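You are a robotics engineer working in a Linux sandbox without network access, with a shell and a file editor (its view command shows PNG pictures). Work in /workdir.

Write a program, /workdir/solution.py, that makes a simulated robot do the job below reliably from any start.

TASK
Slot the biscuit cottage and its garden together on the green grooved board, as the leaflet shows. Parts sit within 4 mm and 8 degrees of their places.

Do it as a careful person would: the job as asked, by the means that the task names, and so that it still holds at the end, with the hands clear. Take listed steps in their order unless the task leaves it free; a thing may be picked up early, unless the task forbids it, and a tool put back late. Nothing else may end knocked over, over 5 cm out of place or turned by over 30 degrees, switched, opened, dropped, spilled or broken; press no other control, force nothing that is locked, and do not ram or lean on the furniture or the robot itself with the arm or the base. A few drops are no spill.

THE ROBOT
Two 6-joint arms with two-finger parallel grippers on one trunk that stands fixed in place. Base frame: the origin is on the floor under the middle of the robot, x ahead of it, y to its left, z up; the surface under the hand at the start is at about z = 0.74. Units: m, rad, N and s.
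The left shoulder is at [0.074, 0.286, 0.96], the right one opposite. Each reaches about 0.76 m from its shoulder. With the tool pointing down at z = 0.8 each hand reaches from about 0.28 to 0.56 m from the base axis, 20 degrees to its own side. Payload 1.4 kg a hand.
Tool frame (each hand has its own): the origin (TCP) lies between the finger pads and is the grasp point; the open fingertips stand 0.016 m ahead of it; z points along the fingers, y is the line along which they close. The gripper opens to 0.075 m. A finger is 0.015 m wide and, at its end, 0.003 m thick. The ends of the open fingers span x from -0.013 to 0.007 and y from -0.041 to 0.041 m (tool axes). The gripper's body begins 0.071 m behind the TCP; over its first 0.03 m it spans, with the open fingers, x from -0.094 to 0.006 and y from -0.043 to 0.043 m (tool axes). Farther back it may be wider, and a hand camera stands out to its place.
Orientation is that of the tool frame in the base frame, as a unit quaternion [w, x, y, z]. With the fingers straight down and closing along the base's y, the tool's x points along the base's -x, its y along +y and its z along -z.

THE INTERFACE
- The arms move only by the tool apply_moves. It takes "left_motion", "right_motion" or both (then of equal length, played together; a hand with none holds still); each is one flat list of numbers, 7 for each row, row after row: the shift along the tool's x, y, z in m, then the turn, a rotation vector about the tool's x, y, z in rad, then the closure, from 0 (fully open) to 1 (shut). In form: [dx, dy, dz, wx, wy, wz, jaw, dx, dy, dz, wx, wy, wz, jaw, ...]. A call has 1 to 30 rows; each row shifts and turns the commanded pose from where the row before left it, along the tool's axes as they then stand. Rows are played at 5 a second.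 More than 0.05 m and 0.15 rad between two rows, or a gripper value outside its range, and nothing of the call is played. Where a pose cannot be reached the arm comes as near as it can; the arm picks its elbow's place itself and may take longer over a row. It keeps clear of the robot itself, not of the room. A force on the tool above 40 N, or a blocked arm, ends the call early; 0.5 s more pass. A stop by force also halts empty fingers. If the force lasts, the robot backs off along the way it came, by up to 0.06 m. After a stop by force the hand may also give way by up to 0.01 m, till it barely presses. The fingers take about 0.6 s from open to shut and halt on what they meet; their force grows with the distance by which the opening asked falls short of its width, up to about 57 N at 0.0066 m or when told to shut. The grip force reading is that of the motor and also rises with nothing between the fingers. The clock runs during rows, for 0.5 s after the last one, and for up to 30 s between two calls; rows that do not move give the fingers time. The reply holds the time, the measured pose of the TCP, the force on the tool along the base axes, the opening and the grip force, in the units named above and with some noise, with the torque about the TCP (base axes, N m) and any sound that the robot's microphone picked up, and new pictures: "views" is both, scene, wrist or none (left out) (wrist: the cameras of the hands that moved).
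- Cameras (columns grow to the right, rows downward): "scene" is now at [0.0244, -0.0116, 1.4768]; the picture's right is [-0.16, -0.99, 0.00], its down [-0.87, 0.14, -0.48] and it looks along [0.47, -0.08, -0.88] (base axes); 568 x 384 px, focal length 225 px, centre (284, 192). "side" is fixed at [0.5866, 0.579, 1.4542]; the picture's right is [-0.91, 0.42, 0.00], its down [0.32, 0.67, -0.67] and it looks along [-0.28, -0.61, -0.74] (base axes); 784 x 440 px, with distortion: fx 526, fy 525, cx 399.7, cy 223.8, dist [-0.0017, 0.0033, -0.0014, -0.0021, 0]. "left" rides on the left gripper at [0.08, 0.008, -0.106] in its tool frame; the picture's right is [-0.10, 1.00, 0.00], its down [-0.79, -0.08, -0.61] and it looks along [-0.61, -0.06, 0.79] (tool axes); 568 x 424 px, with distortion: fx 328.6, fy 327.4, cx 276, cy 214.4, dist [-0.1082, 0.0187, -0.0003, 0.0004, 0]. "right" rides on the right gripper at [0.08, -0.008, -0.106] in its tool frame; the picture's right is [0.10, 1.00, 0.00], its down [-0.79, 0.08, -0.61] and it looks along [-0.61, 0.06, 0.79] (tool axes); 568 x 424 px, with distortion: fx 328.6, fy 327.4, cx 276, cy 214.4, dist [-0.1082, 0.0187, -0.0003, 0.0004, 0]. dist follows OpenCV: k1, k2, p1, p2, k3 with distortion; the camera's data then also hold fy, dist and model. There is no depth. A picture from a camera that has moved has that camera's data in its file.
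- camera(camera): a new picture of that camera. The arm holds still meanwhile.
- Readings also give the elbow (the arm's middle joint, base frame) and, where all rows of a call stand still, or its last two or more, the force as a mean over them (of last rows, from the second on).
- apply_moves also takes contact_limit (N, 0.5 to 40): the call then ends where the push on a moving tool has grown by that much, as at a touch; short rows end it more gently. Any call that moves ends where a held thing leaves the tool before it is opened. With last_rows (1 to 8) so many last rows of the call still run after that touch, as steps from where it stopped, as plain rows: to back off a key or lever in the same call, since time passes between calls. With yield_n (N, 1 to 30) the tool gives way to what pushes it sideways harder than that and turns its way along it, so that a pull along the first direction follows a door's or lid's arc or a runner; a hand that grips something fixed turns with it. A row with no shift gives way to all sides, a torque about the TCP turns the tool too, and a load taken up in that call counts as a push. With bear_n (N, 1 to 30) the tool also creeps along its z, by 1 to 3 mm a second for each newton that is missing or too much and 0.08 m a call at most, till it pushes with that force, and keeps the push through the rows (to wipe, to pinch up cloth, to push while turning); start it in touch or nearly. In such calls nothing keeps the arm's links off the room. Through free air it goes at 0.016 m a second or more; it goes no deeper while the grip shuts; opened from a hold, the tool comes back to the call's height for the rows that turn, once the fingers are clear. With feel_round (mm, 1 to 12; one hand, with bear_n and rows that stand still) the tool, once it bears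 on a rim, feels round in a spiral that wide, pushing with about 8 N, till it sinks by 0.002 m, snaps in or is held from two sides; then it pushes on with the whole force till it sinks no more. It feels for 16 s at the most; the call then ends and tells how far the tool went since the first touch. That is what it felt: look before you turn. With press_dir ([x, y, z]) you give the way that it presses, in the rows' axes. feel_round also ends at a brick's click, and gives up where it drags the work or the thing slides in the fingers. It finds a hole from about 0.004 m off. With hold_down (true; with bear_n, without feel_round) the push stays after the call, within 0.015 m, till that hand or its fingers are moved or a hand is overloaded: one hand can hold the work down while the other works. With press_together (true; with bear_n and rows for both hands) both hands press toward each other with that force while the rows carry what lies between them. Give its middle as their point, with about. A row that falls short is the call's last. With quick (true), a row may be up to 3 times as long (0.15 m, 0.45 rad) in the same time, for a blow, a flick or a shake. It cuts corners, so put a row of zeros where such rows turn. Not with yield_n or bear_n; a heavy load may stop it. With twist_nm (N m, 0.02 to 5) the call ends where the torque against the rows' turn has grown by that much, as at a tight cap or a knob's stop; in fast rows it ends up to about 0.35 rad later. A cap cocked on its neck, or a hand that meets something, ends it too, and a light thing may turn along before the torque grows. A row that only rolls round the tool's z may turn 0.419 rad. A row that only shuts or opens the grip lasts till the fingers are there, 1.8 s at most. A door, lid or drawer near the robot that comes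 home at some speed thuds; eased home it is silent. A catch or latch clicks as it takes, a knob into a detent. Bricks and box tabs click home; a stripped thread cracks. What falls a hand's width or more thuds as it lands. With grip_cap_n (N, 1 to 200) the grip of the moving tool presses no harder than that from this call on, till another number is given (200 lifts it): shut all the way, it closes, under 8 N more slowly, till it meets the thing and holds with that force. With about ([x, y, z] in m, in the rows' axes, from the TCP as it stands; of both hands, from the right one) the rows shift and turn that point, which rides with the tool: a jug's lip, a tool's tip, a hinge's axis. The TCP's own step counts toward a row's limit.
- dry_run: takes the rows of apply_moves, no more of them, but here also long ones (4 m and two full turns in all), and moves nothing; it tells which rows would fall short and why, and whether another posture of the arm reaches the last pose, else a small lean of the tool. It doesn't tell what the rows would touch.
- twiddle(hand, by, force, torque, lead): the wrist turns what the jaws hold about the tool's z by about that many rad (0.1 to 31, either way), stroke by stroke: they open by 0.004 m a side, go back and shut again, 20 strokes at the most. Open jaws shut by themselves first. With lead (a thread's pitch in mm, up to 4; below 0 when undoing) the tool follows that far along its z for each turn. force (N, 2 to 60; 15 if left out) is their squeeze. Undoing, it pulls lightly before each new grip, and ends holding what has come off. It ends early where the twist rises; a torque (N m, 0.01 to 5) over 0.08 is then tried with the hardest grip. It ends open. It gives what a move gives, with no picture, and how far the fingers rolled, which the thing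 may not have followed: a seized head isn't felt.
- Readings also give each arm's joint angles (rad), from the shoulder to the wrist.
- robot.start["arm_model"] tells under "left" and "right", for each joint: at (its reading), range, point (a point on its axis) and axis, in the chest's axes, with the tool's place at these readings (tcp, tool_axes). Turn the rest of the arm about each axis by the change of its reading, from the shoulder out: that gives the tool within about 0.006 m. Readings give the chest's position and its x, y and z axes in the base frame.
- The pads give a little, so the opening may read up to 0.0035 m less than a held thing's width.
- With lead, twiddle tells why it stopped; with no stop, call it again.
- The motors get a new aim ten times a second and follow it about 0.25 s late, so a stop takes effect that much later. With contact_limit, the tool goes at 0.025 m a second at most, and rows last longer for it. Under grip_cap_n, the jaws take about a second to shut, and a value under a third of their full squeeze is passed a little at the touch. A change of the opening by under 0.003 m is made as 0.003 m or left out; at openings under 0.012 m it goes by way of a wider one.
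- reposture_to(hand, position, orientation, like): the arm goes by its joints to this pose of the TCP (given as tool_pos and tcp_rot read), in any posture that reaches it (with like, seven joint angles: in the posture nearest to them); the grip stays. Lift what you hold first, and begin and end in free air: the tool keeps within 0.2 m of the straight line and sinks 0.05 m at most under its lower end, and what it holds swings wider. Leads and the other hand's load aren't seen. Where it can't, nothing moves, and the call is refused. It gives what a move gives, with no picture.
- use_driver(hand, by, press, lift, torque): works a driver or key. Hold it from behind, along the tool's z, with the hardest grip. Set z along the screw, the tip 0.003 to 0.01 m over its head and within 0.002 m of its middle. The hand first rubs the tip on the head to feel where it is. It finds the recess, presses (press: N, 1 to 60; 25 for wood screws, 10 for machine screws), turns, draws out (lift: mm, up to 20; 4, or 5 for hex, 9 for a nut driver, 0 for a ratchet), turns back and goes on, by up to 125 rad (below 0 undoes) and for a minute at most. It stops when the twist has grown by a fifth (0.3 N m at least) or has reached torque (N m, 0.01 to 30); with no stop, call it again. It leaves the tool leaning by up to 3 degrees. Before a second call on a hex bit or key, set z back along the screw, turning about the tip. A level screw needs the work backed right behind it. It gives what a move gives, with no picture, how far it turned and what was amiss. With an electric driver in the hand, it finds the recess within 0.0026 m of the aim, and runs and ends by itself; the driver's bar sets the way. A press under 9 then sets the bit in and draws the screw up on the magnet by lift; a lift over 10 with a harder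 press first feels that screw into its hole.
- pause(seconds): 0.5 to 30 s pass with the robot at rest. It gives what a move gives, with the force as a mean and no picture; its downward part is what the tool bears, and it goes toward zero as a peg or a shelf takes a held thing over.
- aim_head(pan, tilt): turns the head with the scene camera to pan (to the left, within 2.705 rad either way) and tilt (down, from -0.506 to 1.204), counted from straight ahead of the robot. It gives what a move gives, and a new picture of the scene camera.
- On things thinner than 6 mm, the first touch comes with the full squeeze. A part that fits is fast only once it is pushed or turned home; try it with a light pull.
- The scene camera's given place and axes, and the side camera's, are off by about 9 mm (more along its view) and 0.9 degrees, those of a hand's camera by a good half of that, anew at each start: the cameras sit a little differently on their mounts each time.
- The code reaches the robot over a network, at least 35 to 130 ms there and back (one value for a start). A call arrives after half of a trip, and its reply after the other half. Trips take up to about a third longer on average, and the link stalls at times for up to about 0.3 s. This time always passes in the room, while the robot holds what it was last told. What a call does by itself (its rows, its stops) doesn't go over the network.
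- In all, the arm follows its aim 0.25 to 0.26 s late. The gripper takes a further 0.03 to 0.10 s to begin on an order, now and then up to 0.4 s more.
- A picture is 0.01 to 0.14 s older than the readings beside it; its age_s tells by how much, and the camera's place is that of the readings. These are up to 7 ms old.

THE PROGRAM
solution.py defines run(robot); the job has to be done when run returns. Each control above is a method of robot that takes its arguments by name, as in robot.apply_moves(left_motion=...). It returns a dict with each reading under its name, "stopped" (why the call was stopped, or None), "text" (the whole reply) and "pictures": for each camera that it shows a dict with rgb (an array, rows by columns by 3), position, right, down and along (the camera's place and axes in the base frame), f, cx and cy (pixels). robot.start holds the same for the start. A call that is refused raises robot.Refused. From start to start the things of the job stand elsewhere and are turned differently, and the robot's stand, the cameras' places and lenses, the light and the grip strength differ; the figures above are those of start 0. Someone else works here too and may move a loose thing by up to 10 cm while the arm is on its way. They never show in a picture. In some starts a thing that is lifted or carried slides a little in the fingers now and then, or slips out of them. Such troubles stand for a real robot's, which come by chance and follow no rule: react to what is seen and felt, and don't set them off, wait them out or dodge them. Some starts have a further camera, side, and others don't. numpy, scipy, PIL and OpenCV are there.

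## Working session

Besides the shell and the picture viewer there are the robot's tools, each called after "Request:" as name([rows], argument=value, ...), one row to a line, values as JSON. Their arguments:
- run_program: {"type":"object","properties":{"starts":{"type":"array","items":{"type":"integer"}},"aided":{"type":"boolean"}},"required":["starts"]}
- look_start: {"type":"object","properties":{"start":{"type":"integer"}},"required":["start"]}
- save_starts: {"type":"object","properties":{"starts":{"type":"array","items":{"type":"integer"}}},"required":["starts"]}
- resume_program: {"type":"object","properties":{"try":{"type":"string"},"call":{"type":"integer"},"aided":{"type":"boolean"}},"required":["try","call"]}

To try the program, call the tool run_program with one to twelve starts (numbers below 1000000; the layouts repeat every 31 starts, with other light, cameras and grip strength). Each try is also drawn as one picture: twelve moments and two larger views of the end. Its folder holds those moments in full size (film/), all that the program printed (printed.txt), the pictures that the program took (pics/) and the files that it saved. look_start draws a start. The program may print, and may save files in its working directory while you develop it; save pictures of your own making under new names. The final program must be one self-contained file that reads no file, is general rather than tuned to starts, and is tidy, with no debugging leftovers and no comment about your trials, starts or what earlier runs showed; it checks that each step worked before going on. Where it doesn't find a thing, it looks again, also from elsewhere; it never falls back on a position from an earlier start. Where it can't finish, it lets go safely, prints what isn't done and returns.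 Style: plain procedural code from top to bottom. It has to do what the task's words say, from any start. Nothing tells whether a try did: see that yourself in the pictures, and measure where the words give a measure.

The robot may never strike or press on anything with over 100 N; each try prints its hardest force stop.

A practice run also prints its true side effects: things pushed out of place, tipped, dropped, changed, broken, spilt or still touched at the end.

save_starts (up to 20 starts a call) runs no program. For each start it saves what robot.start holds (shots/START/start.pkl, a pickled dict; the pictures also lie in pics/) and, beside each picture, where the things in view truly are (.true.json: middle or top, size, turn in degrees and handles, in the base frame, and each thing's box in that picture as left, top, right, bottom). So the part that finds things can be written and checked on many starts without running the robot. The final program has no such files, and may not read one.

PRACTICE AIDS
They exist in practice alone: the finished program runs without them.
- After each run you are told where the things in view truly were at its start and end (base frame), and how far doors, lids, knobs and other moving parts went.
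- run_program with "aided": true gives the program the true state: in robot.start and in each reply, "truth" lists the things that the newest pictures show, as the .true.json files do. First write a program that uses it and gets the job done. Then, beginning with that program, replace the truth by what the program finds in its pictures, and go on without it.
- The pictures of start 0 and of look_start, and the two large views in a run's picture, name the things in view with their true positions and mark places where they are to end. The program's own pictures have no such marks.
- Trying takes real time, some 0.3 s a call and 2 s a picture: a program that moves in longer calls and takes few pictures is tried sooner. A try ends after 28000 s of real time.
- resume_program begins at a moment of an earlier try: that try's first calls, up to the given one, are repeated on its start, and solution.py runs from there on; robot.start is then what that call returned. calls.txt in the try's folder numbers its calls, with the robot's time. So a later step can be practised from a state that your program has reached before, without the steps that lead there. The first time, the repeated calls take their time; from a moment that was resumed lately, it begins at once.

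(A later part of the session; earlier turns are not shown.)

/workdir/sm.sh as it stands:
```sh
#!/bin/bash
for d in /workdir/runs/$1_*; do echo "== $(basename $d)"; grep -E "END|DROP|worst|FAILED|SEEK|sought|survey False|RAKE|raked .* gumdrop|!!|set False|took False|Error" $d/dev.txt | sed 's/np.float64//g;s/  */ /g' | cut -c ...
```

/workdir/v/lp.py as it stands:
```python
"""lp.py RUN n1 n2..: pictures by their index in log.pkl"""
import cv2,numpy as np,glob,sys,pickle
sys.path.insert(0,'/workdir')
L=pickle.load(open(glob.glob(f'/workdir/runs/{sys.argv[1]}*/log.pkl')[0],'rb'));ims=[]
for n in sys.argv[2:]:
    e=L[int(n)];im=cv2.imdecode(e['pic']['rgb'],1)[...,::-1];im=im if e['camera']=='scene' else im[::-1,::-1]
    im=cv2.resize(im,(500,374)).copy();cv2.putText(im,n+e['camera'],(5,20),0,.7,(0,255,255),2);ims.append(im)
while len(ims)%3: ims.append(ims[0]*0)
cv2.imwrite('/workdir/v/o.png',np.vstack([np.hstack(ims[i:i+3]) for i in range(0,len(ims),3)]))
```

Request:
run_program(starts=[274,221,235,242,220,236,248], aided=false)

```text
start 274: the program ran to its end; ended at 1415 s after 715 calls; force stops 0; side effects: none; picture: runs/080_start274/film.png
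truly, at the start (base frame, m): grooved board middle [0.408, 0.004, 0.747], turned -163.0 degrees; wall biscuit middle [0.492, 0.274, 0.778], turned -79.0 degrees; wall biscuit middle [0.451, 0.266, 0.778], turned -79.0 degrees; gable biscuit middle [0.574, 0.29, 0.807], turned -79.0 degrees; gable biscuit middle [0.533, 0.282, 0.807], turned -79.0 degrees; cleft tree biscuit middle [0.519, -0.347, 0.784], turned -90.0 degrees; pointed tree biscuit middle [0.563, -0.255, 0.793], turned -90.0 degrees; frog biscuit middle [0.518, -0.255, 0.775], turned -90.0 degrees; toadstool biscuit middle [0.474, -0.347, 0.772], turned -90.0 degrees; fence biscuit middle [0.429, -0.347, 0.767], turned -90.0 degrees; fence biscuit middle [0.428, -0.255, 0.767], turned -90.0 degrees; fence biscuit middle [0.384, -0.348, 0.767], turned -90.0 degrees; fence biscuit middle [0.383, -0.256, 0.767], turned -90.0 degrees; gate biscuit middle [0.473, -0.255, 0.771], turned -90.0 degrees; roof biscuit middle [0.365, 0.245, 0.744], turned -93.0 degrees; roof biscuit middle [0.286, 0.233, 0.744], turned -91.0 degrees
truly, at the end (base frame, m): grooved board middle [0.305, -0.041, 0.747], turned -159.0 degrees; wall biscuit middle [0.326, -0.071, 0.775], turned -69.0 degrees; wall biscuit middle [0.393, -0.045, 0.775], turned -69.0 degrees; gable biscuit middle [0.372, -0.091, 0.804], turned -159.0 degrees; gable biscuit middle [0.348, -0.025, 0.804], turned -159.0 degrees; cleft tree biscuit middle [0.248, -0.121, 0.781], turned -159.0 degrees; pointed tree biscuit middle [0.248, -0.12, 0.79], turned -69.0 degrees; frog biscuit middle [0.235, -0.03, 0.772], turned 21.0 degrees; toadstool biscuit middle [0.366, 0.039, 0.769], turned 21.0 degrees; fence biscuit middle [0.167, -0.05, 0.764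], turned -69.0 degrees; fence biscuit middle [0.34, 0.071, 0.764], turned 21.0 degrees; fence biscuit middle [0.414, 0.043, 0.764], turned -69.0 degrees; fence biscuit middle [0.205, 0.02, 0.764], turned 21.0 degrees; gate biscuit middle [0.273, 0.045, 0.768], turned 21.0 degrees; roof biscuit middle [0.325, -0.072, 0.824], turned 111.0 degrees; roof biscuit middle [0.396, -0.045, 0.824], turned -69.0 degrees

start 221: the program ran to its end; ended at 1055 s after 617 calls; force stops 0; side effects: none; picture: runs/080_start221/film.png
truly, at the start (base frame, m): grooved board middle [0.517, -0.008, 0.747], turned -91.0 degrees; wall biscuit middle [0.599, 0.257, 0.778], turned -94.0 degrees; wall biscuit middle [0.557, 0.26, 0.778], turned -94.0 degrees; gable biscuit middle [0.683, 0.251, 0.807], turned -94.0 degrees; gable biscuit middle [0.641, 0.254, 0.807], turned -94.0 degrees; cleft tree biscuit middle [0.564, -0.339, 0.784], turned -80.0 degrees; pointed tree biscuit middle [0.592, -0.24, 0.793], turned -80.0 degrees; frog biscuit middle [0.548, -0.248, 0.775], turned -80.0 degrees; toadstool biscuit middle [0.519, -0.346, 0.772], turned -80.0 degrees; fence biscuit middle [0.475, -0.354, 0.767], turned -80.0 degrees; fence biscuit middle [0.459, -0.263, 0.767], turned -80.0 degrees; fence biscuit middle [0.431, -0.362, 0.767], turned -80.0 degrees; fence biscuit middle [0.415, -0.271, 0.767], turned -80.0 degrees; gate biscuit middle [0.503, -0.256, 0.771], turned -80.0 degrees; roof biscuit middle [0.469, 0.242, 0.744], turned -83.0 degrees; roof biscuit middle [0.377, 0.213, 0.744], turned -92.0 degrees
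truly, at the end (base frame, m): grooved board middle [0.519, -0.006, 0.747], turned -91.0 degrees; wall biscuit middle [0.555, 0.075, 0.775], turned 179.0 degrees; wall biscuit middle [0.554, 0.003, 0.775], turned 179.0 degrees; gable biscuit middle [0.59, 0.038, 0.804], turned -91.0 degrees; gable biscuit middle [0.52, 0.04, 0.804], turned -91.0 degrees; cleft tree biscuit middle [0.573, -0.088, 0.781], turned -91.0 degrees; pointed tree biscuit middle [0.573, -0.088, 0.79], turned -1.0 degrees; frog biscuit middle [0.483, -0.067, 0.772], turned -91.0 degrees; toadstool biscuit middle [0.467, 0.08, 0.769], turned -91.0 degrees; fence biscuit middle [0.426, -0.077, 0.764], turned -91.0 degrees; fence biscuit middle [0.478, -0.137, 0.764], turned 179.0 degrees; fence biscuit middle [0.428, 0.068, 0.764], turned -91.0 degrees; fence biscuit middle [0.481, 0.127, 0.764], turned -1.0 degrees; gate biscuit middle [0.427, -0.005, 0.768], turned -91.0 degrees; roof biscuit middle [0.555, 0.077, 0.825], turned 179.0 degrees; roof biscuit middle [0.555, 0.001, 0.825], turned 179.0 degrees

start 235: the program ran to its end; ended at 306 s after 131 calls; force stops 0; side effects: none; picture: runs/080_start235/film.png
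truly, at the start (base frame, m): grooved board middle [0.521, 0.039, 0.747], turned 4.0 degrees; wall biscuit middle [0.589, 0.27, 0.778], turned -92.0 degrees; wall biscuit middle [0.547, 0.272, 0.778], turned -92.0 degrees; gable biscuit middle [0.673, 0.268, 0.807], turned -92.0 degrees; gable biscuit middle [0.631, 0.269, 0.807], turned -92.0 degrees; cleft tree biscuit middle [0.62, -0.353, 0.784], turned -94.0 degrees; pointed tree biscuit middle [0.672, -0.265, 0.793], turned -94.0 degrees; frog biscuit middle [0.627, -0.261, 0.775], turned -94.0 degrees; toadstool biscuit middle [0.575, -0.35, 0.772], turned -94.0 degrees; fence biscuit middle [0.53, -0.346, 0.767], turned -94.0 degrees; fence biscuit middle [0.537, -0.254, 0.767], turned -94.0 degrees; fence biscuit middle [0.485, -0.343, 0.767], turned -94.0 degrees; fence biscuit middle [0.492, -0.251, 0.767], turned -94.0 degrees; gate biscuit middle [0.582, -0.258, 0.771], turned -94.0 degrees; roof biscuit middle [0.46, 0.281, 0.744], turned -81.0 degrees; roof biscuit middle [0.371, 0.241, 0.744], turned -97.0 degrees
truly, at the end (base frame, m): grooved board middle [0.449, 0.031, 0.747], turned 5.0 degrees; wall biscuit middle [0.589, 0.27, 0.778], turned -92.0 degrees; wall biscuit middle [0.547, 0.272, 0.778], turned -92.0 degrees; gable biscuit middle [0.673, 0.268, 0.807], turned -92.0 degrees; gable biscuit middle [0.631, 0.269, 0.807], turned -92.0 degrees; cleft tree biscuit middle [0.533, 0.083, 0.757], turned 11.0 degrees; pointed tree biscuit middle [0.672, -0.265, 0.793], turned -94.0 degrees; frog biscuit middle [0.627, -0.261, 0.775], turned -94.0 degrees; toadstool biscuit middle [0.575, -0.35, 0.772], turned -94.0 degrees; fence biscuit middle [0.53, -0.346, 0.767], turned -94.0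 degrees; fence biscuit middle [0.537, -0.255, 0.767], turned -94.0 degrees; fence biscuit middle [0.485, -0.343, 0.767], turned -94.0 degrees; fence biscuit middle [0.492, -0.251, 0.767], turned -94.0 degrees; gate biscuit middle [0.582, -0.258, 0.771], turned -94.0 degrees; roof biscuit middle [0.46, 0.281, 0.744], turned -81.0 degrees; roof biscuit middle [0.371, 0.241, 0.744], turned -97.0 degrees

start 242: the program ran to its end; ended at 1311 s after 708 calls; force stops 0; side effects: none; picture: runs/080_start242/film.png
truly, at the start (base frame, m): grooved board middle [0.437, -0.092, 0.747], turned 178.0 degrees; wall biscuit middle [0.544, 0.163, 0.778], turned -98.0 degrees; wall biscuit middle [0.503, 0.168, 0.778], turned -98.0 degrees; gable biscuit middle [0.628, 0.152, 0.807], turned -98.0 degrees; gable biscuit middle [0.586, 0.157, 0.807], turned -98.0 degrees; cleft tree biscuit middle [0.577, -0.371, 0.784], turned -86.0 degrees; pointed tree biscuit middle [0.616, -0.277, 0.793], turned -86.0 degrees; frog biscuit middle [0.571, -0.279, 0.775], turned -86.0 degrees; toadstool biscuit middle [0.532, -0.374, 0.772], turned -86.0 degrees; fence biscuit middle [0.487, -0.377, 0.767], turned -86.0 degrees; fence biscuit middle [0.481, -0.285, 0.767], turned -86.0 degrees; fence biscuit middle [0.442, -0.38, 0.767], turned -86.0 degrees; fence biscuit middle [0.436, -0.288, 0.767], turned -86.0 degrees; gate biscuit middle [0.526, -0.282, 0.771], turned -86.0 degrees; roof biscuit middle [0.407, 0.155, 0.744], turned -85.0 degrees; roof biscuit middle [0.319, 0.158, 0.744], turned -87.0 degrees
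truly, at the end (base frame, m): grooved board middle [0.415, -0.096, 0.747], turned 176.0 degrees; wall biscuit middle [0.422, -0.132, 0.775], turned -94.0 degrees; wall biscuit middle [0.493, -0.137, 0.775], turned -94.0 degrees; gable biscuit middle [0.455, -0.169, 0.804], turned 176.0 degrees; gable biscuit middle [0.459, -0.1, 0.804], turned 176.0 degrees; cleft tree biscuit middle [0.329, -0.145, 0.781], turned -4.0 degrees; pointed tree biscuit middle [0.329, -0.145, 0.79], turned -94.0 degrees; frog biscuit middle [0.356, -0.057, 0.772], turned -4.0 degrees; toadstool biscuit middle [0.503, -0.049, 0.769], turned -4.0 degrees; fence biscuit middle [0.549, -0.066, 0.764], turned -94.0 degrees; fence biscuit middle [0.286, -0.048, 0.764], turned -94.0 degrees; fence biscuit middle [0.349, 0.0, 0.764], turned -4.0 degrees; fence biscuit middle [0.493, -0.009, 0.764], turned -4.0 degrees; gate biscuit middle [0.421, -0.004, 0.768], turned -4.0 degrees; roof biscuit middle [0.419, -0.132, 0.824], turned -94.0 degrees; roof biscuit middle [0.495, -0.137, 0.824], turned -94.0 degrees

start 220: the program ran to its end; ended at 1140 s after 610 calls; force stops 0; side effects: none; picture: runs/080_start220/film.png
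truly, at the start (base frame, m): grooved board middle [0.361, -0.009, 0.747], turned -13.0 degrees; wall biscuit middle [0.448, 0.263, 0.778], turned -90.0 degrees; wall biscuit middle [0.406, 0.263, 0.778], turned -90.0 degrees; gable biscuit middle [0.532, 0.264, 0.807], turned -90.0 degrees; gable biscuit middle [0.49, 0.264, 0.807], turned -90.0 degrees; cleft tree biscuit middle [0.46, -0.336, 0.784], turned -90.0 degrees; pointed tree biscuit middle [0.505, -0.244, 0.793], turned -90.0 degrees; frog biscuit middle [0.46, -0.244, 0.775], turned -90.0 degrees; toadstool biscuit middle [0.415, -0.336, 0.772], turned -90.0 degrees; fence biscuit middle [0.37, -0.336, 0.767], turned -90.0 degrees; fence biscuit middle [0.37, -0.244, 0.767], turned -90.0 degrees; fence biscuit middle [0.325, -0.336, 0.767], turned -90.0 degrees; fence biscuit middle [0.325, -0.244, 0.767], turned -90.0 degrees; gate biscuit middle [0.415, -0.244, 0.771], turned -90.0 degrees; roof biscuit middle [0.324, 0.278, 0.744], turned -83.0 degrees; roof biscuit middle [0.216, 0.29, 0.744], turned -85.0 degrees
truly, at the end (base frame, m): grooved board middle [0.361, -0.01, 0.747], turned -13.0 degrees; wall biscuit middle [0.361, 0.026, 0.775], turned -103.0 degrees; wall biscuit middle [0.291, 0.042, 0.775], turned -103.0 degrees; gable biscuit middle [0.333, 0.068, 0.804], turned 167.0 degrees; gable biscuit middle [0.318, 0.0, 0.804], turned 167.0 degrees; cleft tree biscuit middle [0.453, 0.026, 0.781], turned -13.0 degrees; pointed tree biscuit middle [0.454, 0.026, 0.79], turned -102.0 degrees; frog biscuit middle [0.413, -0.057, 0.772], turned -12.0 degrees; toadstool biscuit middle [0.266, -0.043, 0.769], turned -13.0 degrees; fence biscuit middle [0.223, -0.02, 0.764], turned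 77.0 degrees; fence biscuit middle [0.481, -0.077, 0.764], turned -102.0 degrees; fence biscuit middle [0.41, -0.115, 0.764], turned -13.0 degrees; fence biscuit middle [0.27, -0.084, 0.764], turned -13.0 degrees; gate biscuit middle [0.34, -0.099, 0.768], turned -13.0 degrees; roof biscuit middle [0.363, 0.025, 0.825], turned -103.0 degrees; roof biscuit middle [0.288, 0.042, 0.825], turned 77.0 degrees

start 236: the program ran to its end; ended at 1186 s after 641 calls; force stops 0; side effects: none; picture: runs/080_start236/film.png
truly, at the start (base frame, m): grooved board middle [0.423, -0.048, 0.747], turned 171.0 degrees; wall biscuit middle [0.486, 0.206, 0.778], turned -99.0 degrees; wall biscuit middle [0.444, 0.212, 0.778], turned -99.0 degrees; gable biscuit middle [0.569, 0.193, 0.807], turned -99.0 degrees; gable biscuit middle [0.527, 0.2, 0.807], turned -99.0 degrees; cleft tree biscuit middle [0.466, -0.364, 0.784], turned -83.0 degrees; pointed tree biscuit middle [0.5, -0.267, 0.793], turned -83.0 degrees; frog biscuit middle [0.455, -0.272, 0.775], turned -83.0 degrees; toadstool biscuit middle [0.422, -0.369, 0.772], turned -83.0 degrees; fence biscuit middle [0.377, -0.374, 0.767], turned -83.0 degrees; fence biscuit middle [0.366, -0.283, 0.767], turned -83.0 degrees; fence biscuit middle [0.332, -0.38, 0.767], turned -83.0 degrees; fence biscuit middle [0.321, -0.288, 0.767], turned -83.0 degrees; gate biscuit middle [0.411, -0.278, 0.771], turned -83.0 degrees; roof biscuit middle [0.365, 0.255, 0.744], turned -88.0 degrees; roof biscuit middle [0.265, 0.23, 0.744], turned -88.0 degrees
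truly, at the end (base frame, m): grooved board middle [0.386, -0.042, 0.747], turned 172.0 degrees; wall biscuit middle [0.39, -0.078, 0.775], turned -98.0 degrees; wall biscuit middle [0.461, -0.087, 0.775], turned -98.0 degrees; gable biscuit middle [0.42, -0.117, 0.804], turned 172.0 degrees; gable biscuit middle [0.43, -0.048, 0.804], turned 172.0 degrees; cleft tree biscuit middle [0.298, -0.085, 0.781], turned -8.0 degrees; pointed tree biscuit middle [0.298, -0.085, 0.79], turned -98.0 degrees; frog biscuit middle [0.328, 0.001, 0.772], turned -8.0 degrees; toadstool biscuit middle [0.476, 0.0, 0.769], turned -7.0 degrees; fence biscuit middle [0.327, 0.059, 0.764], turned -8.0 degrees; fence biscuit middle [0.469, 0.04, 0.764], turned -8.0 degrees; fence biscuit middle [0.26, 0.015, 0.764], turned 82.0 degrees; fence biscuit middle [0.522, -0.019, 0.764], turned -97.0 degrees; gate biscuit middle [0.398, 0.05, 0.768], turned -8.0 degrees; roof biscuit middle [0.463, -0.087, 0.825], turned -98.0 degrees; roof biscuit middle [0.388, -0.078, 0.824], turned -98.0 degrees

start 248: the program ran to its end; ended at 1245 s after 697 calls; force stops 0; side effects: none; picture: runs/080_start248/film.png
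truly, at the start (base frame, m): grooved board middle [0.317, 0.005, 0.747], turned 93.0 degrees; wall biscuit middle [0.442, 0.273, 0.778], turned -90.0 degrees; wall biscuit middle [0.4, 0.273, 0.778], turned -90.0 degrees; gable biscuit middle [0.526, 0.273, 0.807], turned -90.0 degrees; gable biscuit middle [0.484, 0.273, 0.807], turned -90.0 degrees; cleft tree biscuit middle [0.461, -0.335, 0.784], turned -102.0 degrees; pointed tree biscuit middle [0.524, -0.254, 0.793], turned -102.0 degrees; frog biscuit middle [0.48, -0.245, 0.775], turned -102.0 degrees; toadstool biscuit middle [0.417, -0.326, 0.772], turned -102.0 degrees; fence biscuit middle [0.373, -0.317, 0.767], turned -102.0 degrees; fence biscuit middle [0.392, -0.227, 0.767], turned -102.0 degrees; fence biscuit middle [0.329, -0.307, 0.767], turned -102.0 degrees; fence biscuit middle [0.348, -0.217, 0.767], turned -102.0 degrees; gate biscuit middle [0.436, -0.236, 0.771], turned -102.0 degrees; roof biscuit middle [0.319, 0.285, 0.744], turned -89.0 degrees; roof biscuit middle [0.225, 0.267, 0.744], turned -84.0 degrees
truly, at the end (base frame, m): grooved board middle [0.32, 0.022, 0.747], turned 94.0 degrees; wall biscuit middle [0.287, 0.01, 0.775], turned -176.0 degrees; wall biscuit middle [0.292, -0.062, 0.775], turned -176.0 degrees; gable biscuit middle [0.255, -0.029, 0.804], turned -86.0 degrees; gable biscuit middle [0.324, -0.024, 0.804], turned -86.0 degrees; cleft tree biscuit middle [0.259, 0.099, 0.781], turned -86.0 degrees; pointed tree biscuit middle [0.259, 0.099, 0.79], turned 5.0 degrees; frog biscuit middle [0.35, 0.086, 0.772], turned -86.0 degrees; toadstool biscuit middle [0.379, -0.059, 0.769], turned -85.0 degrees; fence biscuit middle [0.37, -0.106, 0.764],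 turned -176.0 degrees; fence biscuit middle [0.417, -0.043, 0.764], turned -86.0 degrees; fence biscuit middle [0.407, 0.101, 0.764], turned -86.0 degrees; fence biscuit middle [0.35, 0.157, 0.764], turned 4.0 degrees; gate biscuit middle [0.412, 0.029, 0.768], turned -86.0 degrees; roof biscuit middle [0.293, -0.064, 0.824], turned -176.0 degrees; roof biscuit middle [0.287, 0.012, 0.824], turned -176.0 degrees
```

```bash
cd /workdir; sed 's/np.float64//g;s/  */ /g' runs/080_start235/dev.txt | cut -c1-190 | tail -70; cat runs/080_start235/printed.txt | tail -3 | cut -c1-200
```

```text
 217 pic 20 left cleft tree 8 0.73 rel 5.4 own [ 0.3 8.1 -0. ] [ 8.7 -0.3 -0.2] 
 219 pic 21 right board 0.8 rel 2.5 own [0.1 0.4 0. ] [0. 0. 0.] 
 220 pic 21 right cleft tree 8 0.87 rel 1.6 own [ 0.3 -0.8 -1.2] [-0.1 -0.1 0. ] 
 225 pic 22 right board 0.8 rel 4.6 own [-0.3 -0.1 0. ] [0. 0. 0.] 
 228 pic 23 right board 0.78 rel 3.0 own [-0.2 -0.2 0. ] [-0. 0. -0.] 
 230 pic 24 right board 0.77 rel 3.0 own [-0.1 -0.1 -0. ] [-0. 0. 0.] 
 232 pic 25 right board 0.77 rel 1.5 own [-0. -0.1 0. ] [-0. 0. 0.] 
 234 pic 26 right board 0.76 rel 0.1 own [ 0. -0. 0.] [-0. 0. 0.] 
 236 pic 27 right board 0.76 rel 0.0 own [0. 0. 0.] [-0. 0. 0.] 
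 238 pic 28 right board 0.75 rel 0.1 own [ 0. -0. 0.] [-0. 0. 0.] 
 240 pic 29 right board 0.75 rel 0.3 own [ 0. -0. 0.] [-0. 0. 0.] 
 240 line False 18.2/4.0/0 6.0/15.0/55 3.7/14.1/67 3.4/14.0/66 3.3/13.9/67 3.2/14.0/67
 252 travel left True [0.467 0.163 0.847] lead [2.6 6.8 0.1] [ 0. 0.3 -0.2] call 93
 252 watch left True dist 262.0
 252 pic 30 left board 0.83 rel 2.9 own [ 0.3 0.1 -0. ] [-0. 0. -0.1] 
 253 pic 30 left cleft tree 8 0.88 rel 10.3 own [ 1. -8.3 4.7] [-5.6 -0.7 -0.3] 
 254 pic 31 right board 0.78 rel 1.0 own [ 0. -0. 0.] [-0. -0. -0.] 
 254 pic 31 right cleft tree 8 0.75 rel 0.8 own [-0.2 0.7 0.4] [ 0.1 -0. -0.3] 
 256 pic 32 right board 0.71 rel 2.1 own [-0. -0.1 0. ] [-0. 0. -0.] 
 258 pic 33 right board 0.7 rel 1.6 own [ 0. -0.1 0. ] [-0. 0. 0.] 
 260 pic 34 right board 0.69 rel 1.3 own [ 0. -0. 0.] [-0. 0. 0.] 
 262 pic 35 right board 0.69 rel 0.1 own [ 0. -0. 0.] [-0. -0. 0.] 
 264 pic 36 right board 0.7 rel 0.9 own [-0. -0. 0.] [-0. 0. -0.] 
 266 pic 37 right board 0.69 rel 0.1 own [-0. -0. 0.] [-0. 0. -0.] 
 268 pic 38 right board 0.7 rel 0.8 own [ 0. -0. 0.] [-0. 0. 0.] 
 270 pic 39 right board 0.7 rel 0.6 own [ 0. -0. 0.] [-0. 0. 0.] 
 270 line False 8.3/14.5/66 5.1/21.0/69 5.0/21.1/69 4.9/21.4/69 4.8/21.5/69 4.7/21.6/69 4.8/21.6/69 4.6/22.0/69
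 282 travel left True [0.445 0.169 0.871] lead [ 4.4 -3.4 1.2] [ 0.1 0.3 -0.1] call 113
 282 watch left True dist 277.0
 283 pic 40 left board 0.78 rel 1.4 own [ 0. -0.2 -0. ] [ 0. -0. -0.] 
 283 pic 40 left cleft tree 8 0.82 rel 25.9 own [ 0.7 -25.6 3.9] [-21.6 -0.4 0.2] 
 284 pic 41 right board 0.82 rel 0.4 own [ 0. -0. 0.] [ 0. 0. -0.] 
 284 pic 41 right cleft tree 8 0.77 rel 6.0 own [-0.4 3.9 4.2] [-0.3 0. -0.3] 
 284 set False cleft tree 8 misfit [17.4 14.6] pre call 115 t 248.9
 298 travel left True [0.306 0.314 1.153] lead [-0.6 3.5 1. ] [ 0.2 -0.1 -0. ] call 117
 303 travel right True [0.518 0.085 0.828] lead [ 3.8 -1.4 0.9] [-0.2 -0.2 0.1] call 118
 310 travel left True [0.507 0.184 0.878] lead [ 2.8 -2.4 2.2] [ 0.4 -0.2 0. ] call 119
 310 watch left True dist 284.0
 312 pic 42 left board 0.75 rel 1.9 own [ 0. -0.2 -0. ] [ 0. -0. -0.] 
 312 pic 42 left cleft tree 8 0.2 rel 0.0 own [0. 0. 0.] [0. 0. 0.] 
 313 pic 43 right board 0.85 rel 2.8 own [ 0. -0. 0.] [ 0. -0. -0.] 
 314 pic 43 right cleft tree 8 0.22 rel 0.0 own [0. 0. 0.] [0. 0. 0.] 
 320 travel left True [0.45 0.147 0.862] lead [ 4.7 -3. 0.8] [ 0. 0.3 -0. ] call 122
 320 watch left True dist 260.0
 321 pic 44 left board 0.74 rel 1.0 own [-0. -0. -0.] [-0. 0. 0.] 
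 321 pic 44 left cleft tree 8 0.13 rel 0.0 own [0. 0. 0.] [0. 0. 0.] 
 323 pic 45 right board 0.85 rel 0.1 own [-0. -0. -0.] [ 0. 0. -0.] 
 323 pic 45 right cleft tree 8 0.22 rel 0.0 own [0. 0. 0.] [0. 0. 0.] 
 327 travel left True [0.455 0.177 0.904] lead [ 3.1 1.2 -2.6] [-0.1 -0.3 -0. ] call 125
 327 watch left True dist 308.0
 328 pic 46 left board 0.86 rel 0.6 own [ 0. -0. -0.] [ 0. -0. -0.] 
 328 pic 46 left cleft tree 8 0.48 rel 65.4 own [ 2. -65.2 3.4] [-50. -1.5 0.3] 
 329 pic 47 right board 0.76 rel 0.1 own [0. 0. 0.] [ 0. 0. -0.] 
 330 pic 47 right cleft tree 8 0.74 rel 26.9 own [-0.5 -2.7 26.6] [-2.4 0.2 -0.7] 
 330 set False cleft tree 8 misfit [34.9 57.1] pre call 127 t 282.6
 334 FAILED cleft tree
 347 travel left True [0.307 0.316 1.154] lead [0.1 2.4 1.1] [ 0.4 -0.2 0. ] call 130
 351 travel right True [ 0.32 -0.324 1.152] lead [ 0.9 -0.7 -0.9] [0.1 0.3 0.4] call 131
 351 END t 305.9 cpu 56 open {'cleft tree': 1, 'wall': 2, 'pointed tree': 1, 'gable': 2, 'roof': 2, 'toadstool': 1, 'frog': 1, 'gumdrop': 2, 'gate': 1, 'fence': 4}
 351 worst (((388.5228716452453), (9.895406304058469)), 'pointed tree 9')
Not done: 1 x cleft tree not in place.
Not done: 2 x wall not in place.
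Not done: 1 x pointed tree not in place.
Not done: 2 x gable not in place.
Not done: 2 x roof not in place.
Not done: 1 x toadstool not in place.
Not done: 1 x frog not in place.
Not done: 2 x gumdrop not in place.
Not done: 1 x gate not in place.
Not done: 4 x fence not in place.
```

```bash
cd /workdir; ./sm.sh 080 14 | grep -v "^$" | cut -c1-130
```

```text
== 080_start220
 552 RAKE roof 2 [218.9 292.3 740. ] [-0. -0. 95.1] way [1. 0.09] 80.0 call 262
1335 END t 1139.9 cpu 177 open {}
1335 worst (((0.932858816849812), (1.160572458781167)), 'roof 2')
== 080_start221
1162 END t 1054.5 cpu 121 open {}
1162 worst (((2.1430100819262505), (0.6622752633261855)), 'gumdrop 2')
== 080_start235
 143 RAKE board [514.4 24.3 740. ] [0. 0. 4.] way [-1. -0.07] 80.0 call 39
 284 set False cleft tree 8 misfit [17.4 14.6] pre call 115 t 248.9
 330 set False cleft tree 8 misfit [34.9 57.1] pre call 127 t 282.6
 334 FAILED cleft tree
 351 END t 305.9 cpu 56 open {'cleft tree': 1, 'wall': 2, 'pointed tree': 1, 'gable': 2, 'roof': 2, 'toadstool': 1, 'frog': 1, 'gu
 351 worst (((388.5228716452453), (9.895406304058469)), 'pointed tree 9')
== 080_start236
 547 RAKE board [427.1 -47.5 740. ] [ -0. -0. 171.1] way [-0.99 0.15] 40.0 call 262
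1323 END t 1186.0 cpu 165 open {}
1323 worst (((0.9779806032553153), (0.5039095476042086)), 'fence 1')
== 080_start242
 557 RAKE board [442.6 -90.7 740. ] [ 0. 0. 178.7] way [-1. 0.02] 80.0 call 265
1464 RAKE board [366.3 -86.9 740.1] [ 0.2 -0.1 178.9] way [ 1. -0.02] 54.3 call 685
1539 END t 1310.5 cpu 208 open {}
1539 worst (((1.1763271430494324), (0.3055345514806305)), 'gumdrop 1')
== 080_start248
 702 RAKE board [324.5 8.3 740. ] [ 0.1 0.1 93.1] way [-0.05 1. ] 40.0 call 294
 797 RAKE roof 2 [225.5 274.9 740. ] [ 0. -0. 96.2] way [0.99 0.11] 80.0 call 345
1457 END t 1245.0 cpu 185 open {}
1457 worst (((0.675022317117392), (0.24302019654068013)), 'gumdrop 1')
== 080_start274
 536 RAKE board [420.8 6.6 740. ] [ -0.1 -0. -162.3] way [-0.95 -0.3 ] 40.0 call 253
1121 RAKE gumdrop 1 [ 479.9 -427.6 740. ] [-0. -0. -0.] way [-1. -0.] 200.0 call 452
1163 raked True gumdrop 1 [ 277.3 -424.2 740. ] [-0. -0. -0.]
1595 RAKE board [384. -3. 740.] [ -0.1 0.1 -161.3] way [-0.95 -0.32] 80.0 call 614
1800 RAKE board [314.6 -38. 740.1] [ -0.1 0.1 -159. ] way [0.93 0.36] 70.0 call 709
1829 END t 1414.5 cpu 445 open {}
1829 worst (((0.8482531410184678), (0.19802013790307757)), 'gumdrop 1')
```

```bash
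cd /workdir; sed 's/np.float64//g;s/  */ /g' runs/080_start235/dev.txt | cut -c1-210 | sed -n '/RAKE/,/pic 21/p'; sed -n 1,282p src/j_job.py
```

```text
 143 RAKE board [514.4 24.3 740. ] [0. 0. 4.] way [-1. -0.07] 80.0 call 39
 150 travel right True [ 0.322 -0.327 1.148] lead [ 0.6 1. -2.5] [-0.1 -0.3 0.6] call 40
 153 travel left True [0.442 0.021 0.804] lead [2.2 1.7 3.6] [0. 0.5 0.4] call 41
 154 pic 17 left board 0.93 rel 1.6 own [ 0.1 -0.2 0. ] [ 0. 0. -0.] 
 155 reach True [-0. 0.3 0.1] [0.2 0.1 0. ] call 43
 157 reach True [-0.3 0.6 0.3] [-0.2 -0.1 0.1] call 45
 171 pic 18 left board 0.83 rel 7.6 own [ 6.9 -1.8 0. ] [-0. 0. 1.5] 
 171 raked True board [442.5 17.2 740. ] [0. 0. 5.5]
 171 TAKE cleft tree 8 right edge-49 at [-0. -5. 62.] tilt 4 cost 2.3 to board [82. 56.] call 55
 174 travel right True [ 0.575 -0.364 0.841] lead [ 1.5 -0.7 4.9] [0.3 0. 0.2] call 56
 175 pic 19 right garden rack 0.78 rel 4.5 own [ 0.5 0.7 -0. ] [ 0. -0. -0.2] 
 177 reach True [-0.1 -0. 0. ] [-0.2 0. -0.2] call 60
 179 reach True [-3.4 -0.9 -0. ] [ 0.3 -0.6 0.1] call 62
 180 reach True [ 1.2 0.3 -0.1] [-0.1 0.1 0.1] call 63
 184 squeezed 42.6 7.1
 187 reach True [ 3.4 -0. 0.2] [-0.1 0.8 -0.1] call 67
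 187 took True 0.0426 7.2 call 67
 198 travel left True [0.306 0.318 1.153] lead [0.1 1. 0.9] [ 0.4 -0.1 -0.1] call 69
 208 travel right True [0.52 0.071 0.832] lead [-1.3 -0.2 2.2] [-0.3 -0.4 -0. ] call 71
 216 travel left True [0.512 0.161 0.869] lead [-4. 2.4 0.8] [-0.2 0.2 -0.3] call 73
 216 watch left True dist 265.0
 217 pic 20 left board 0.83 rel 2.7 own [-0.1 0.8 -0. ] [-0. 0. -0.1] 
 217 pic 20 left cleft tree 8 0.73 rel 5.4 own [ 0.3 8.1 -0. ] [ 8.7 -0.3 -0.2] 
 219 pic 21 right board 0.8 rel 2.5 own [0.1 0.4 0. ] [0. 0. 0.] 
# ---------------------------------------------------------------- taking and setting parts

IN_HAND = spread(1.5, 0.6, 1.5, 0.6, 2, 0.6)
SLIDES = (spread(4, 0.3, 4, 0.5, 6, 0.5), spread(10, 0.5, 10, 2, 18, 2))
PRESSED = spread(0.7, 0.2, 0.7, 0.4, 4, 0.4)
THIN, PINCH = 12 * MM, 6.85 * MM


def jostle(world, plate):
    """Allows for a loose plate having shifted a little under a part."""
    if plate:
        loosen(world, plate, on_table(0.7, 0.4))


def standoff(world, hand, name, tool, opening):
    """The pose, just clear of the part, from which the fingers slide straight onto it at this tool pose."""
    shoulder, around = shoulder_of(world, hand), surroundings(world, [name])
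    part, out = cKDTree(skin_of(bodies_of(world, [name]))), way_out(pose_of(world, name))
    if opening < THIN + 14 * MM:
        out = unit(out - (out @ tool[:3, 1]) * tool[:3, 1])
    options = [(-np.inf, shift(*out * 0.02) @ tool)]
    for way in (out, unit(out - tool[:3, 2]), -tool[:3, 2]):
        room = 12 * MM
        for far in np.arange(0.02, 0.11, 0.01):
            pose = shift(*way * far) @ tool
            if strain(world, hand, pose) == np.inf:
                break
            joints = joints_for(shoulder, pose)
            room = min(room, arm_gap(world, around, hand, joints, opening))
            clear = min(part.query(skin_of(arm_bodies(shoulder, joints, 0)[:2]))[0].min(), 18 * MM)
            options.append((room + clear - far / 20, pose))
    return max(options, key=lambda option: option[0])[1]


def zero_jaws(world, hand):
    """Shuts the empty fingers in free air, so that they next open by whole millimetres."""
    if park(world, hand):
        set_opening(world, hand, 0)
        play(world, hand, [], grip_cap_n=200)


def squeeze(world, hand, grip, kind):
    """Shuts the fingers gently: to a capped force or, on a biscuit's faces, where a cap is overshot, to a set opening.

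    The jaws go by whole steps from where they were last shut and make up any rest with a jerk;
    so that opening lies just over one of these steps."""
    if grip["width"] < THIN:
        set_opening(world, hand, PINCH)
        play(world, hand, [world["aim"][hand]] * 4, grip_cap_n=200)
        return
    set_opening(world, hand, 0)
    for _ in range(4):
        width = world["reading"][hand + "_grip_width"]
        play(world, hand, [world["aim"][hand]], grip_cap_n=4 if kind == "gumdrop" else 10)
        if width - world["reading"][hand + "_grip_width"] < MM:
            break


def holding(world, hand, grip):
    width, force = (world["reading"][hand + key] for key in ("_grip_width", "_gripper_force"))
    return -5 * MM < width - grip["width"] < 4 * MM and (force > 1.5 or grip["width"] > THIN)


def still_there(world, hand, name):
    """Looks at a thing once more before this hand goes down to it, if need be with the other hand too."""
    return (fits(track(world, look(world, hand), name, NUDGED))
            or watch(world, other(hand), showing(world, name))
            and fits(track(world, look(world, other(hand)), name, NUDGED)))


def take(world, plan):
    """Looks for the part once more, grips it and lifts it out of its seat; True if the hand then holds it."""
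    hand, grip, name = plan["hand"], plan["grip"], plan["pick"]["name"]
    kind, group = world["things"][name]["kind"], world["things"][name]["parent"] or name
    opening, tool = opening_for(grip, 8 * MM), plan["pick"]["likeness"] @ grip["tool"]
    if grip["width"] < THIN:
        zero_jaws(world, hand)
    planned = pose_of(world, name) @ tool
    away = standoff(world, hand, name, planned, opening) @ inv(planned)
    if not travel(world, hand, joints_for(shoulder_of(world, hand), away @ planned), opening):
        return False
    if not still_there(world, hand, group):
        seek(world, group)
        return False
    goal = pose_of(world, name) @ tool
    if np.linalg.norm(to_six(inv(planned) @ goal) * (1, 1, 1, 0.1, 0.1, 0.1)) > 12 * MM:
        return False
    arrived = (reach(world, hand, away @ goal, np.array([3, 1.2, 6]) * MM)
               and reach(world, hand, shift(*away[:3, 3] * 0.35) @ goal, np.array([3, 1.2, 4]) * MM, 2)
               and reach(world, hand, goal, np.array([2, 1, 1.5]) * MM, 3))
    if arrived:
        squeeze(world, hand, grip, kind)
    if not (arrived and holding(world, hand, grip)):
        set_opening(world, hand, opening)
        relax(world, hand)
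        reach(world, hand, away @ goal, 6 * MM)
        if not inspect(world, name):
            seek(world, name)
        return False
    out = way_out(pose_of(world, name))
    off = to_six(inv(goal) @ pose_of(world, hand)) * (1, 0, 1, 0, 1, 0)
    world["things"][name].update(parent=hand, local=inv(grip["tool"] @ turn(x=-grip["skew"]) @ from_six(off)), stalls=0)
    reset_unknowns(world, name, own_axes(world, name, IN_HAND))
    jostle(world, plan["pick"]["parent"])
    reach(world, hand, shift(*out * (plan["pick"]["entry"] + HOVER + 4 * MM)) @ pose_of(world, hand), 4 * MM)
    return True


def target_of(world, seat):
    """The pose in which a part is let go in this seat."""
    return pose_of(world, seat["parent"]) @ seat["local"] @ seat["tilt"] @ seat["likeness"]


def offset_from(world, name, target, way):
    """How high the part is above the target pose, and the most that a point near its foot is aside of it."""
    skin = SKINS[world["things"][name]["kind"]]
    points = skin[skin[:, 2] < 30 * MM][::7]
    off = carry(pose_of(world, name), points) - carry(target, points)
    return (off @ way).mean(), np.linalg.norm(off - np.outer(off @ way, way), axis=1).max()


def line_up(world, hand, name, seat, way):
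    """Brings the held part to rest just above its seat, checking each step by camera; True if it is then in line."""
    for _ in range(8):
        height, aside = offset_from(world, name, target_of(world, seat), way)
        if aside < 0.9 * MM and height < seat["entry"] + 8 * MM:
            return True
        hover = shift(*way * np.clip(height - MM, seat["entry"] + 4 * MM, seat["entry"] + 7 * MM))
        if not glide(world, hand, hover @ target_of(world, seat) @ inv(world["things"][name]["local"])):
            return False
        if seat["parent"]:
            track(world, look(world, hand), seat["parent"])
    return offset_from(world, name, target_of(world, seat), way)[1] < 2.5 * MM


def lower(world, hand, name, seat, way):
    """Feeds the held part in step by step; True once it is down.

    Where slots or holes catch, it is raised and centred, or swayed under a light push. On a groove's rim
    that would only tip it in the fingers."""
    target = target_of(world, seat)
    goal = target @ inv(world["things"][name]["local"])
    height, centrings, sways = offset_from(world, name, target, way)[0], 0, 0
    while height > 1.2 * MM:
        step = min(5.5 * MM, height + 2 * MM)
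        if not glide(world, hand, shift(*way * (height - step)) @ goal, 4 * MM):
            return False
        before, (height, aside) = height, offset_from(world, name, target, way)
        push = -way @ pose_of(world, hand)[:3, :3] @ lead_of(world, hand)[:3]
        if before - height < 0.4 * step and push > 6 * MM * slackness(world, hand):
            if height < 3 * MM:
                break
            if seat["entry"] <= RAIL * MM or sways == 2:
                return False
            if aside > 1.7 * MM and centrings <= sways:
                centrings += 1
                relax(world, hand)
                reach(world, hand, shift(*way * (height + 3 * MM)) @ goal, MM, 3)
            elif aside < 5 * MM:
                sways += 1
                sway(world, hand, target[:3, 0] * (3.5 + sways) * MM, np.cross(way, target[:3, 0]) * 4 * MM)
            else:
                return False
            height = offset_from(world, name, target, way)[0]
    return True


def look_at_held(world, cameras, name, group, slacks):
    """Measures the held part against what it goes into; tells whether the cameras saw the one, and the other."""
    part_seen = group_seen = False
    for camera in cameras:
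        view = look(world, camera)
        group_seen |= group is None or fits(track(world, view, group, NUDGED))
        part_seen |= fits(track(world, view, name, () if part_seen else slacks))
    return part_seen, group_seen


def has_stayed(world, name, seat, camera):
    """Checks that a part sits where it was let go; it takes views from three sides to tell that it does not."""
    kind, local = world["things"][name]["kind"], seat["local"] @ seat["likeness"]
    for needed in (GOOD_SHARE, 0.65, 0.65):
        put(world, name, kind, seat["parent"], local, SETTLED if seat["parent"] else own_axes(world, name, on_table(3, 2)))
        share = confirm(world, look(world, camera), name)
        seated = seat["parent"] is None or sits_at(world, name, pose_of(world, seat["parent"]) @ local)
        if seated and (share or 0) >= needed:
            return True
        unlike = pose_of(world, camera + " camera")[:3, 3]
        camera = next((hand for hand in (other(camera), camera)
                       if watch(world, hand, [name], (0.2, 0.3), (25, 75), unlike)), camera)
    return fits(share) or inspect(world, name) or seek(world, name)


def let_go(world, hand, grip, name, seat, camera):
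    """Opens the fingers, draws them clear and looks at the part."""
    opening = opening_for(grip, 4 * MM)
    set_opening(world, hand, opening)
    play(world, hand, [], grip_cap_n=200)
    let_go_at = seat["local"] @ (np.eye(4) if seat["parent"] else seat["tilt"]) @ seat["likeness"]
    put(world, name, world["things"][name]["kind"], seat["parent"], let_go_at, SETTLED)
    jostle(world, seat["parent"])
    reach(world, hand, standoff(world, hand, name, pose_of(world, hand), opening), 6 * MM, 2)
    has_stayed(world, name, seat, camera)


def sought(seat, stalls):
    """Where to aim after so many stalls on a groove's rim: on a spiral round the place that the cameras give."""
    radius, angle = np.sqrt(stalls % 13) * MM * (seat["entry"] == RAIL * MM), 2.4 * (stalls - 1)
    return dict(seat, tilt=shift(radius * np.cos(angle), 0.8 * radius * np.sin(angle)) @ seat["tilt"]), radius


def set_in(world, hand, grip, name, seat):
    """Carries the held part to a seat, feeds it in and lets go once it is seen to be down; False if it never is."""
    group, way = seat["parent"], way_out(pose_of(world, seat["parent"]) @ seat["local"])
    shoulder, lowest = shoulder_of(world, hand), target_of(world, seat) @ grip["tool"]
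    if not travel(world, hand, joints_for(shoulder, shift(*way * (seat["entry"] + HOVER + 3 * MM)) @ lowest)):
        return False
    stroke = arm_bodies(shoulder, joints_for(shoulder, lowest), FULL_OPENING)
    cameras, misses, near = [hand], 0, 4 * MM if group else 9 * MM
    for _ in range(4):
        if not holding(world, hand, grip):
            return False
        unlike = pose_of(world, cameras[0] + " camera")[:3, 3]
        cameras = [other(hand)] * watch(world, other(hand), [name], unlike=unlike, avoid=stroke) + [hand]
        part_seen, group_seen = look_at_held(world, cameras, name, group, SLIDES)
        misses += not group_seen
        if misses == 2:
            seek(world, group)
            return False
        if np.linalg.norm(to_six(world["things"][name]["local"] @ grip["tool"]) * (1, 1, 1, 0.06, 0.06, 0.06)) > 12 * MM:
            return False
        aim, wide = sought(seat, world["things"][name]["stalls"])
        if not (part_seen and group_seen and (line_up(world, hand, name, aim, way) or not group)):
            continue
        down = lower(world, hand, name, aim, way)
        world["things"][name]["stalls"] += not down
        relax(world, hand)
        jostle(world, group)
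        loosen(world, name, own_axes(world, name, PRESSED))
        if holding(world, hand, grip) and (down or offset_from(world, name, target_of(world, seat), way)[0] < near + 2 * MM):
            if not look_at_held(world, cameras[:1], name, group, ())[0]:
                look_at_held(world, cameras, name, group, SLIDES)
            height, aside = offset_from(world, name, target_of(world, seat), way)
            if height < near + 0.5 * MM and aside < near + wide / 2:
                let_go(world, hand, grip, name, seat, cameras[0])
                return True
        rise = seat["entry"] + HOVER + 3 * MM - offset_from(world, name, target_of(world, seat), way)[0]
        reach(world, hand, shift(*way * rise) @ pose_of(world, hand), 4 * MM, 2)
    return False


def station_for_held(world, hand, grip, name, seats):
    return best_station(world, {None: surroundings(world, [name])}, hand,
                        stations(world, hand, grip, world["things"][name]["kind"], seats), opening_for(grip, 4 * MM), np.inf)


def deliver(world, plan):
    """Sets the held part in one of its seats or, failing that, anywhere it can wait; True if it got to its seat.

    A part that slips from the fingers is looked for in the seat under it, else all over the table."""
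    hand, name, seat = plan["hand"], plan["pick"]["name"], plan["place"]
    kind = world["things"][name]["kind"]
    for attempt in range(9):
        if not holding(world, hand, plan["grip"]):
            break
        grip = dict(plan["grip"], tool=inv(world["things"][name]["local"]))
        seats = plan["targets"] if attempt < 4 else waiting_seats(world, kind) if attempt < 7 else dumping_seats(world, name)
        station = station_for_held(world, hand, grip, name, seats)
        seat = station or seat
        if station and set_in(world, hand, grip, name, station):
            return attempt < 4
    if not holding(world, hand, plan["grip"]):
        under = [each for each in (seat, plan["pick"]) if each["parent"] and np.linalg.norm(
            (target_of(world, each) - pose_of(world, name))[:3, 3] * (1, 1, 0.2)) < 0.02]
        if under:
            let_go(world, hand, plan["grip"], name, under[0], other(hand))
        else:
            set_opening(world, hand, opening_for(plan["grip"], 4 * MM))
            relax(world, hand)
            seek(world, name)
    return False
```

```bash
cd /workdir; python3 v/lp.py 080_start235 19 20 21 22 29 30 31 39 40 41 42 43
```

```text
(no output)
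```

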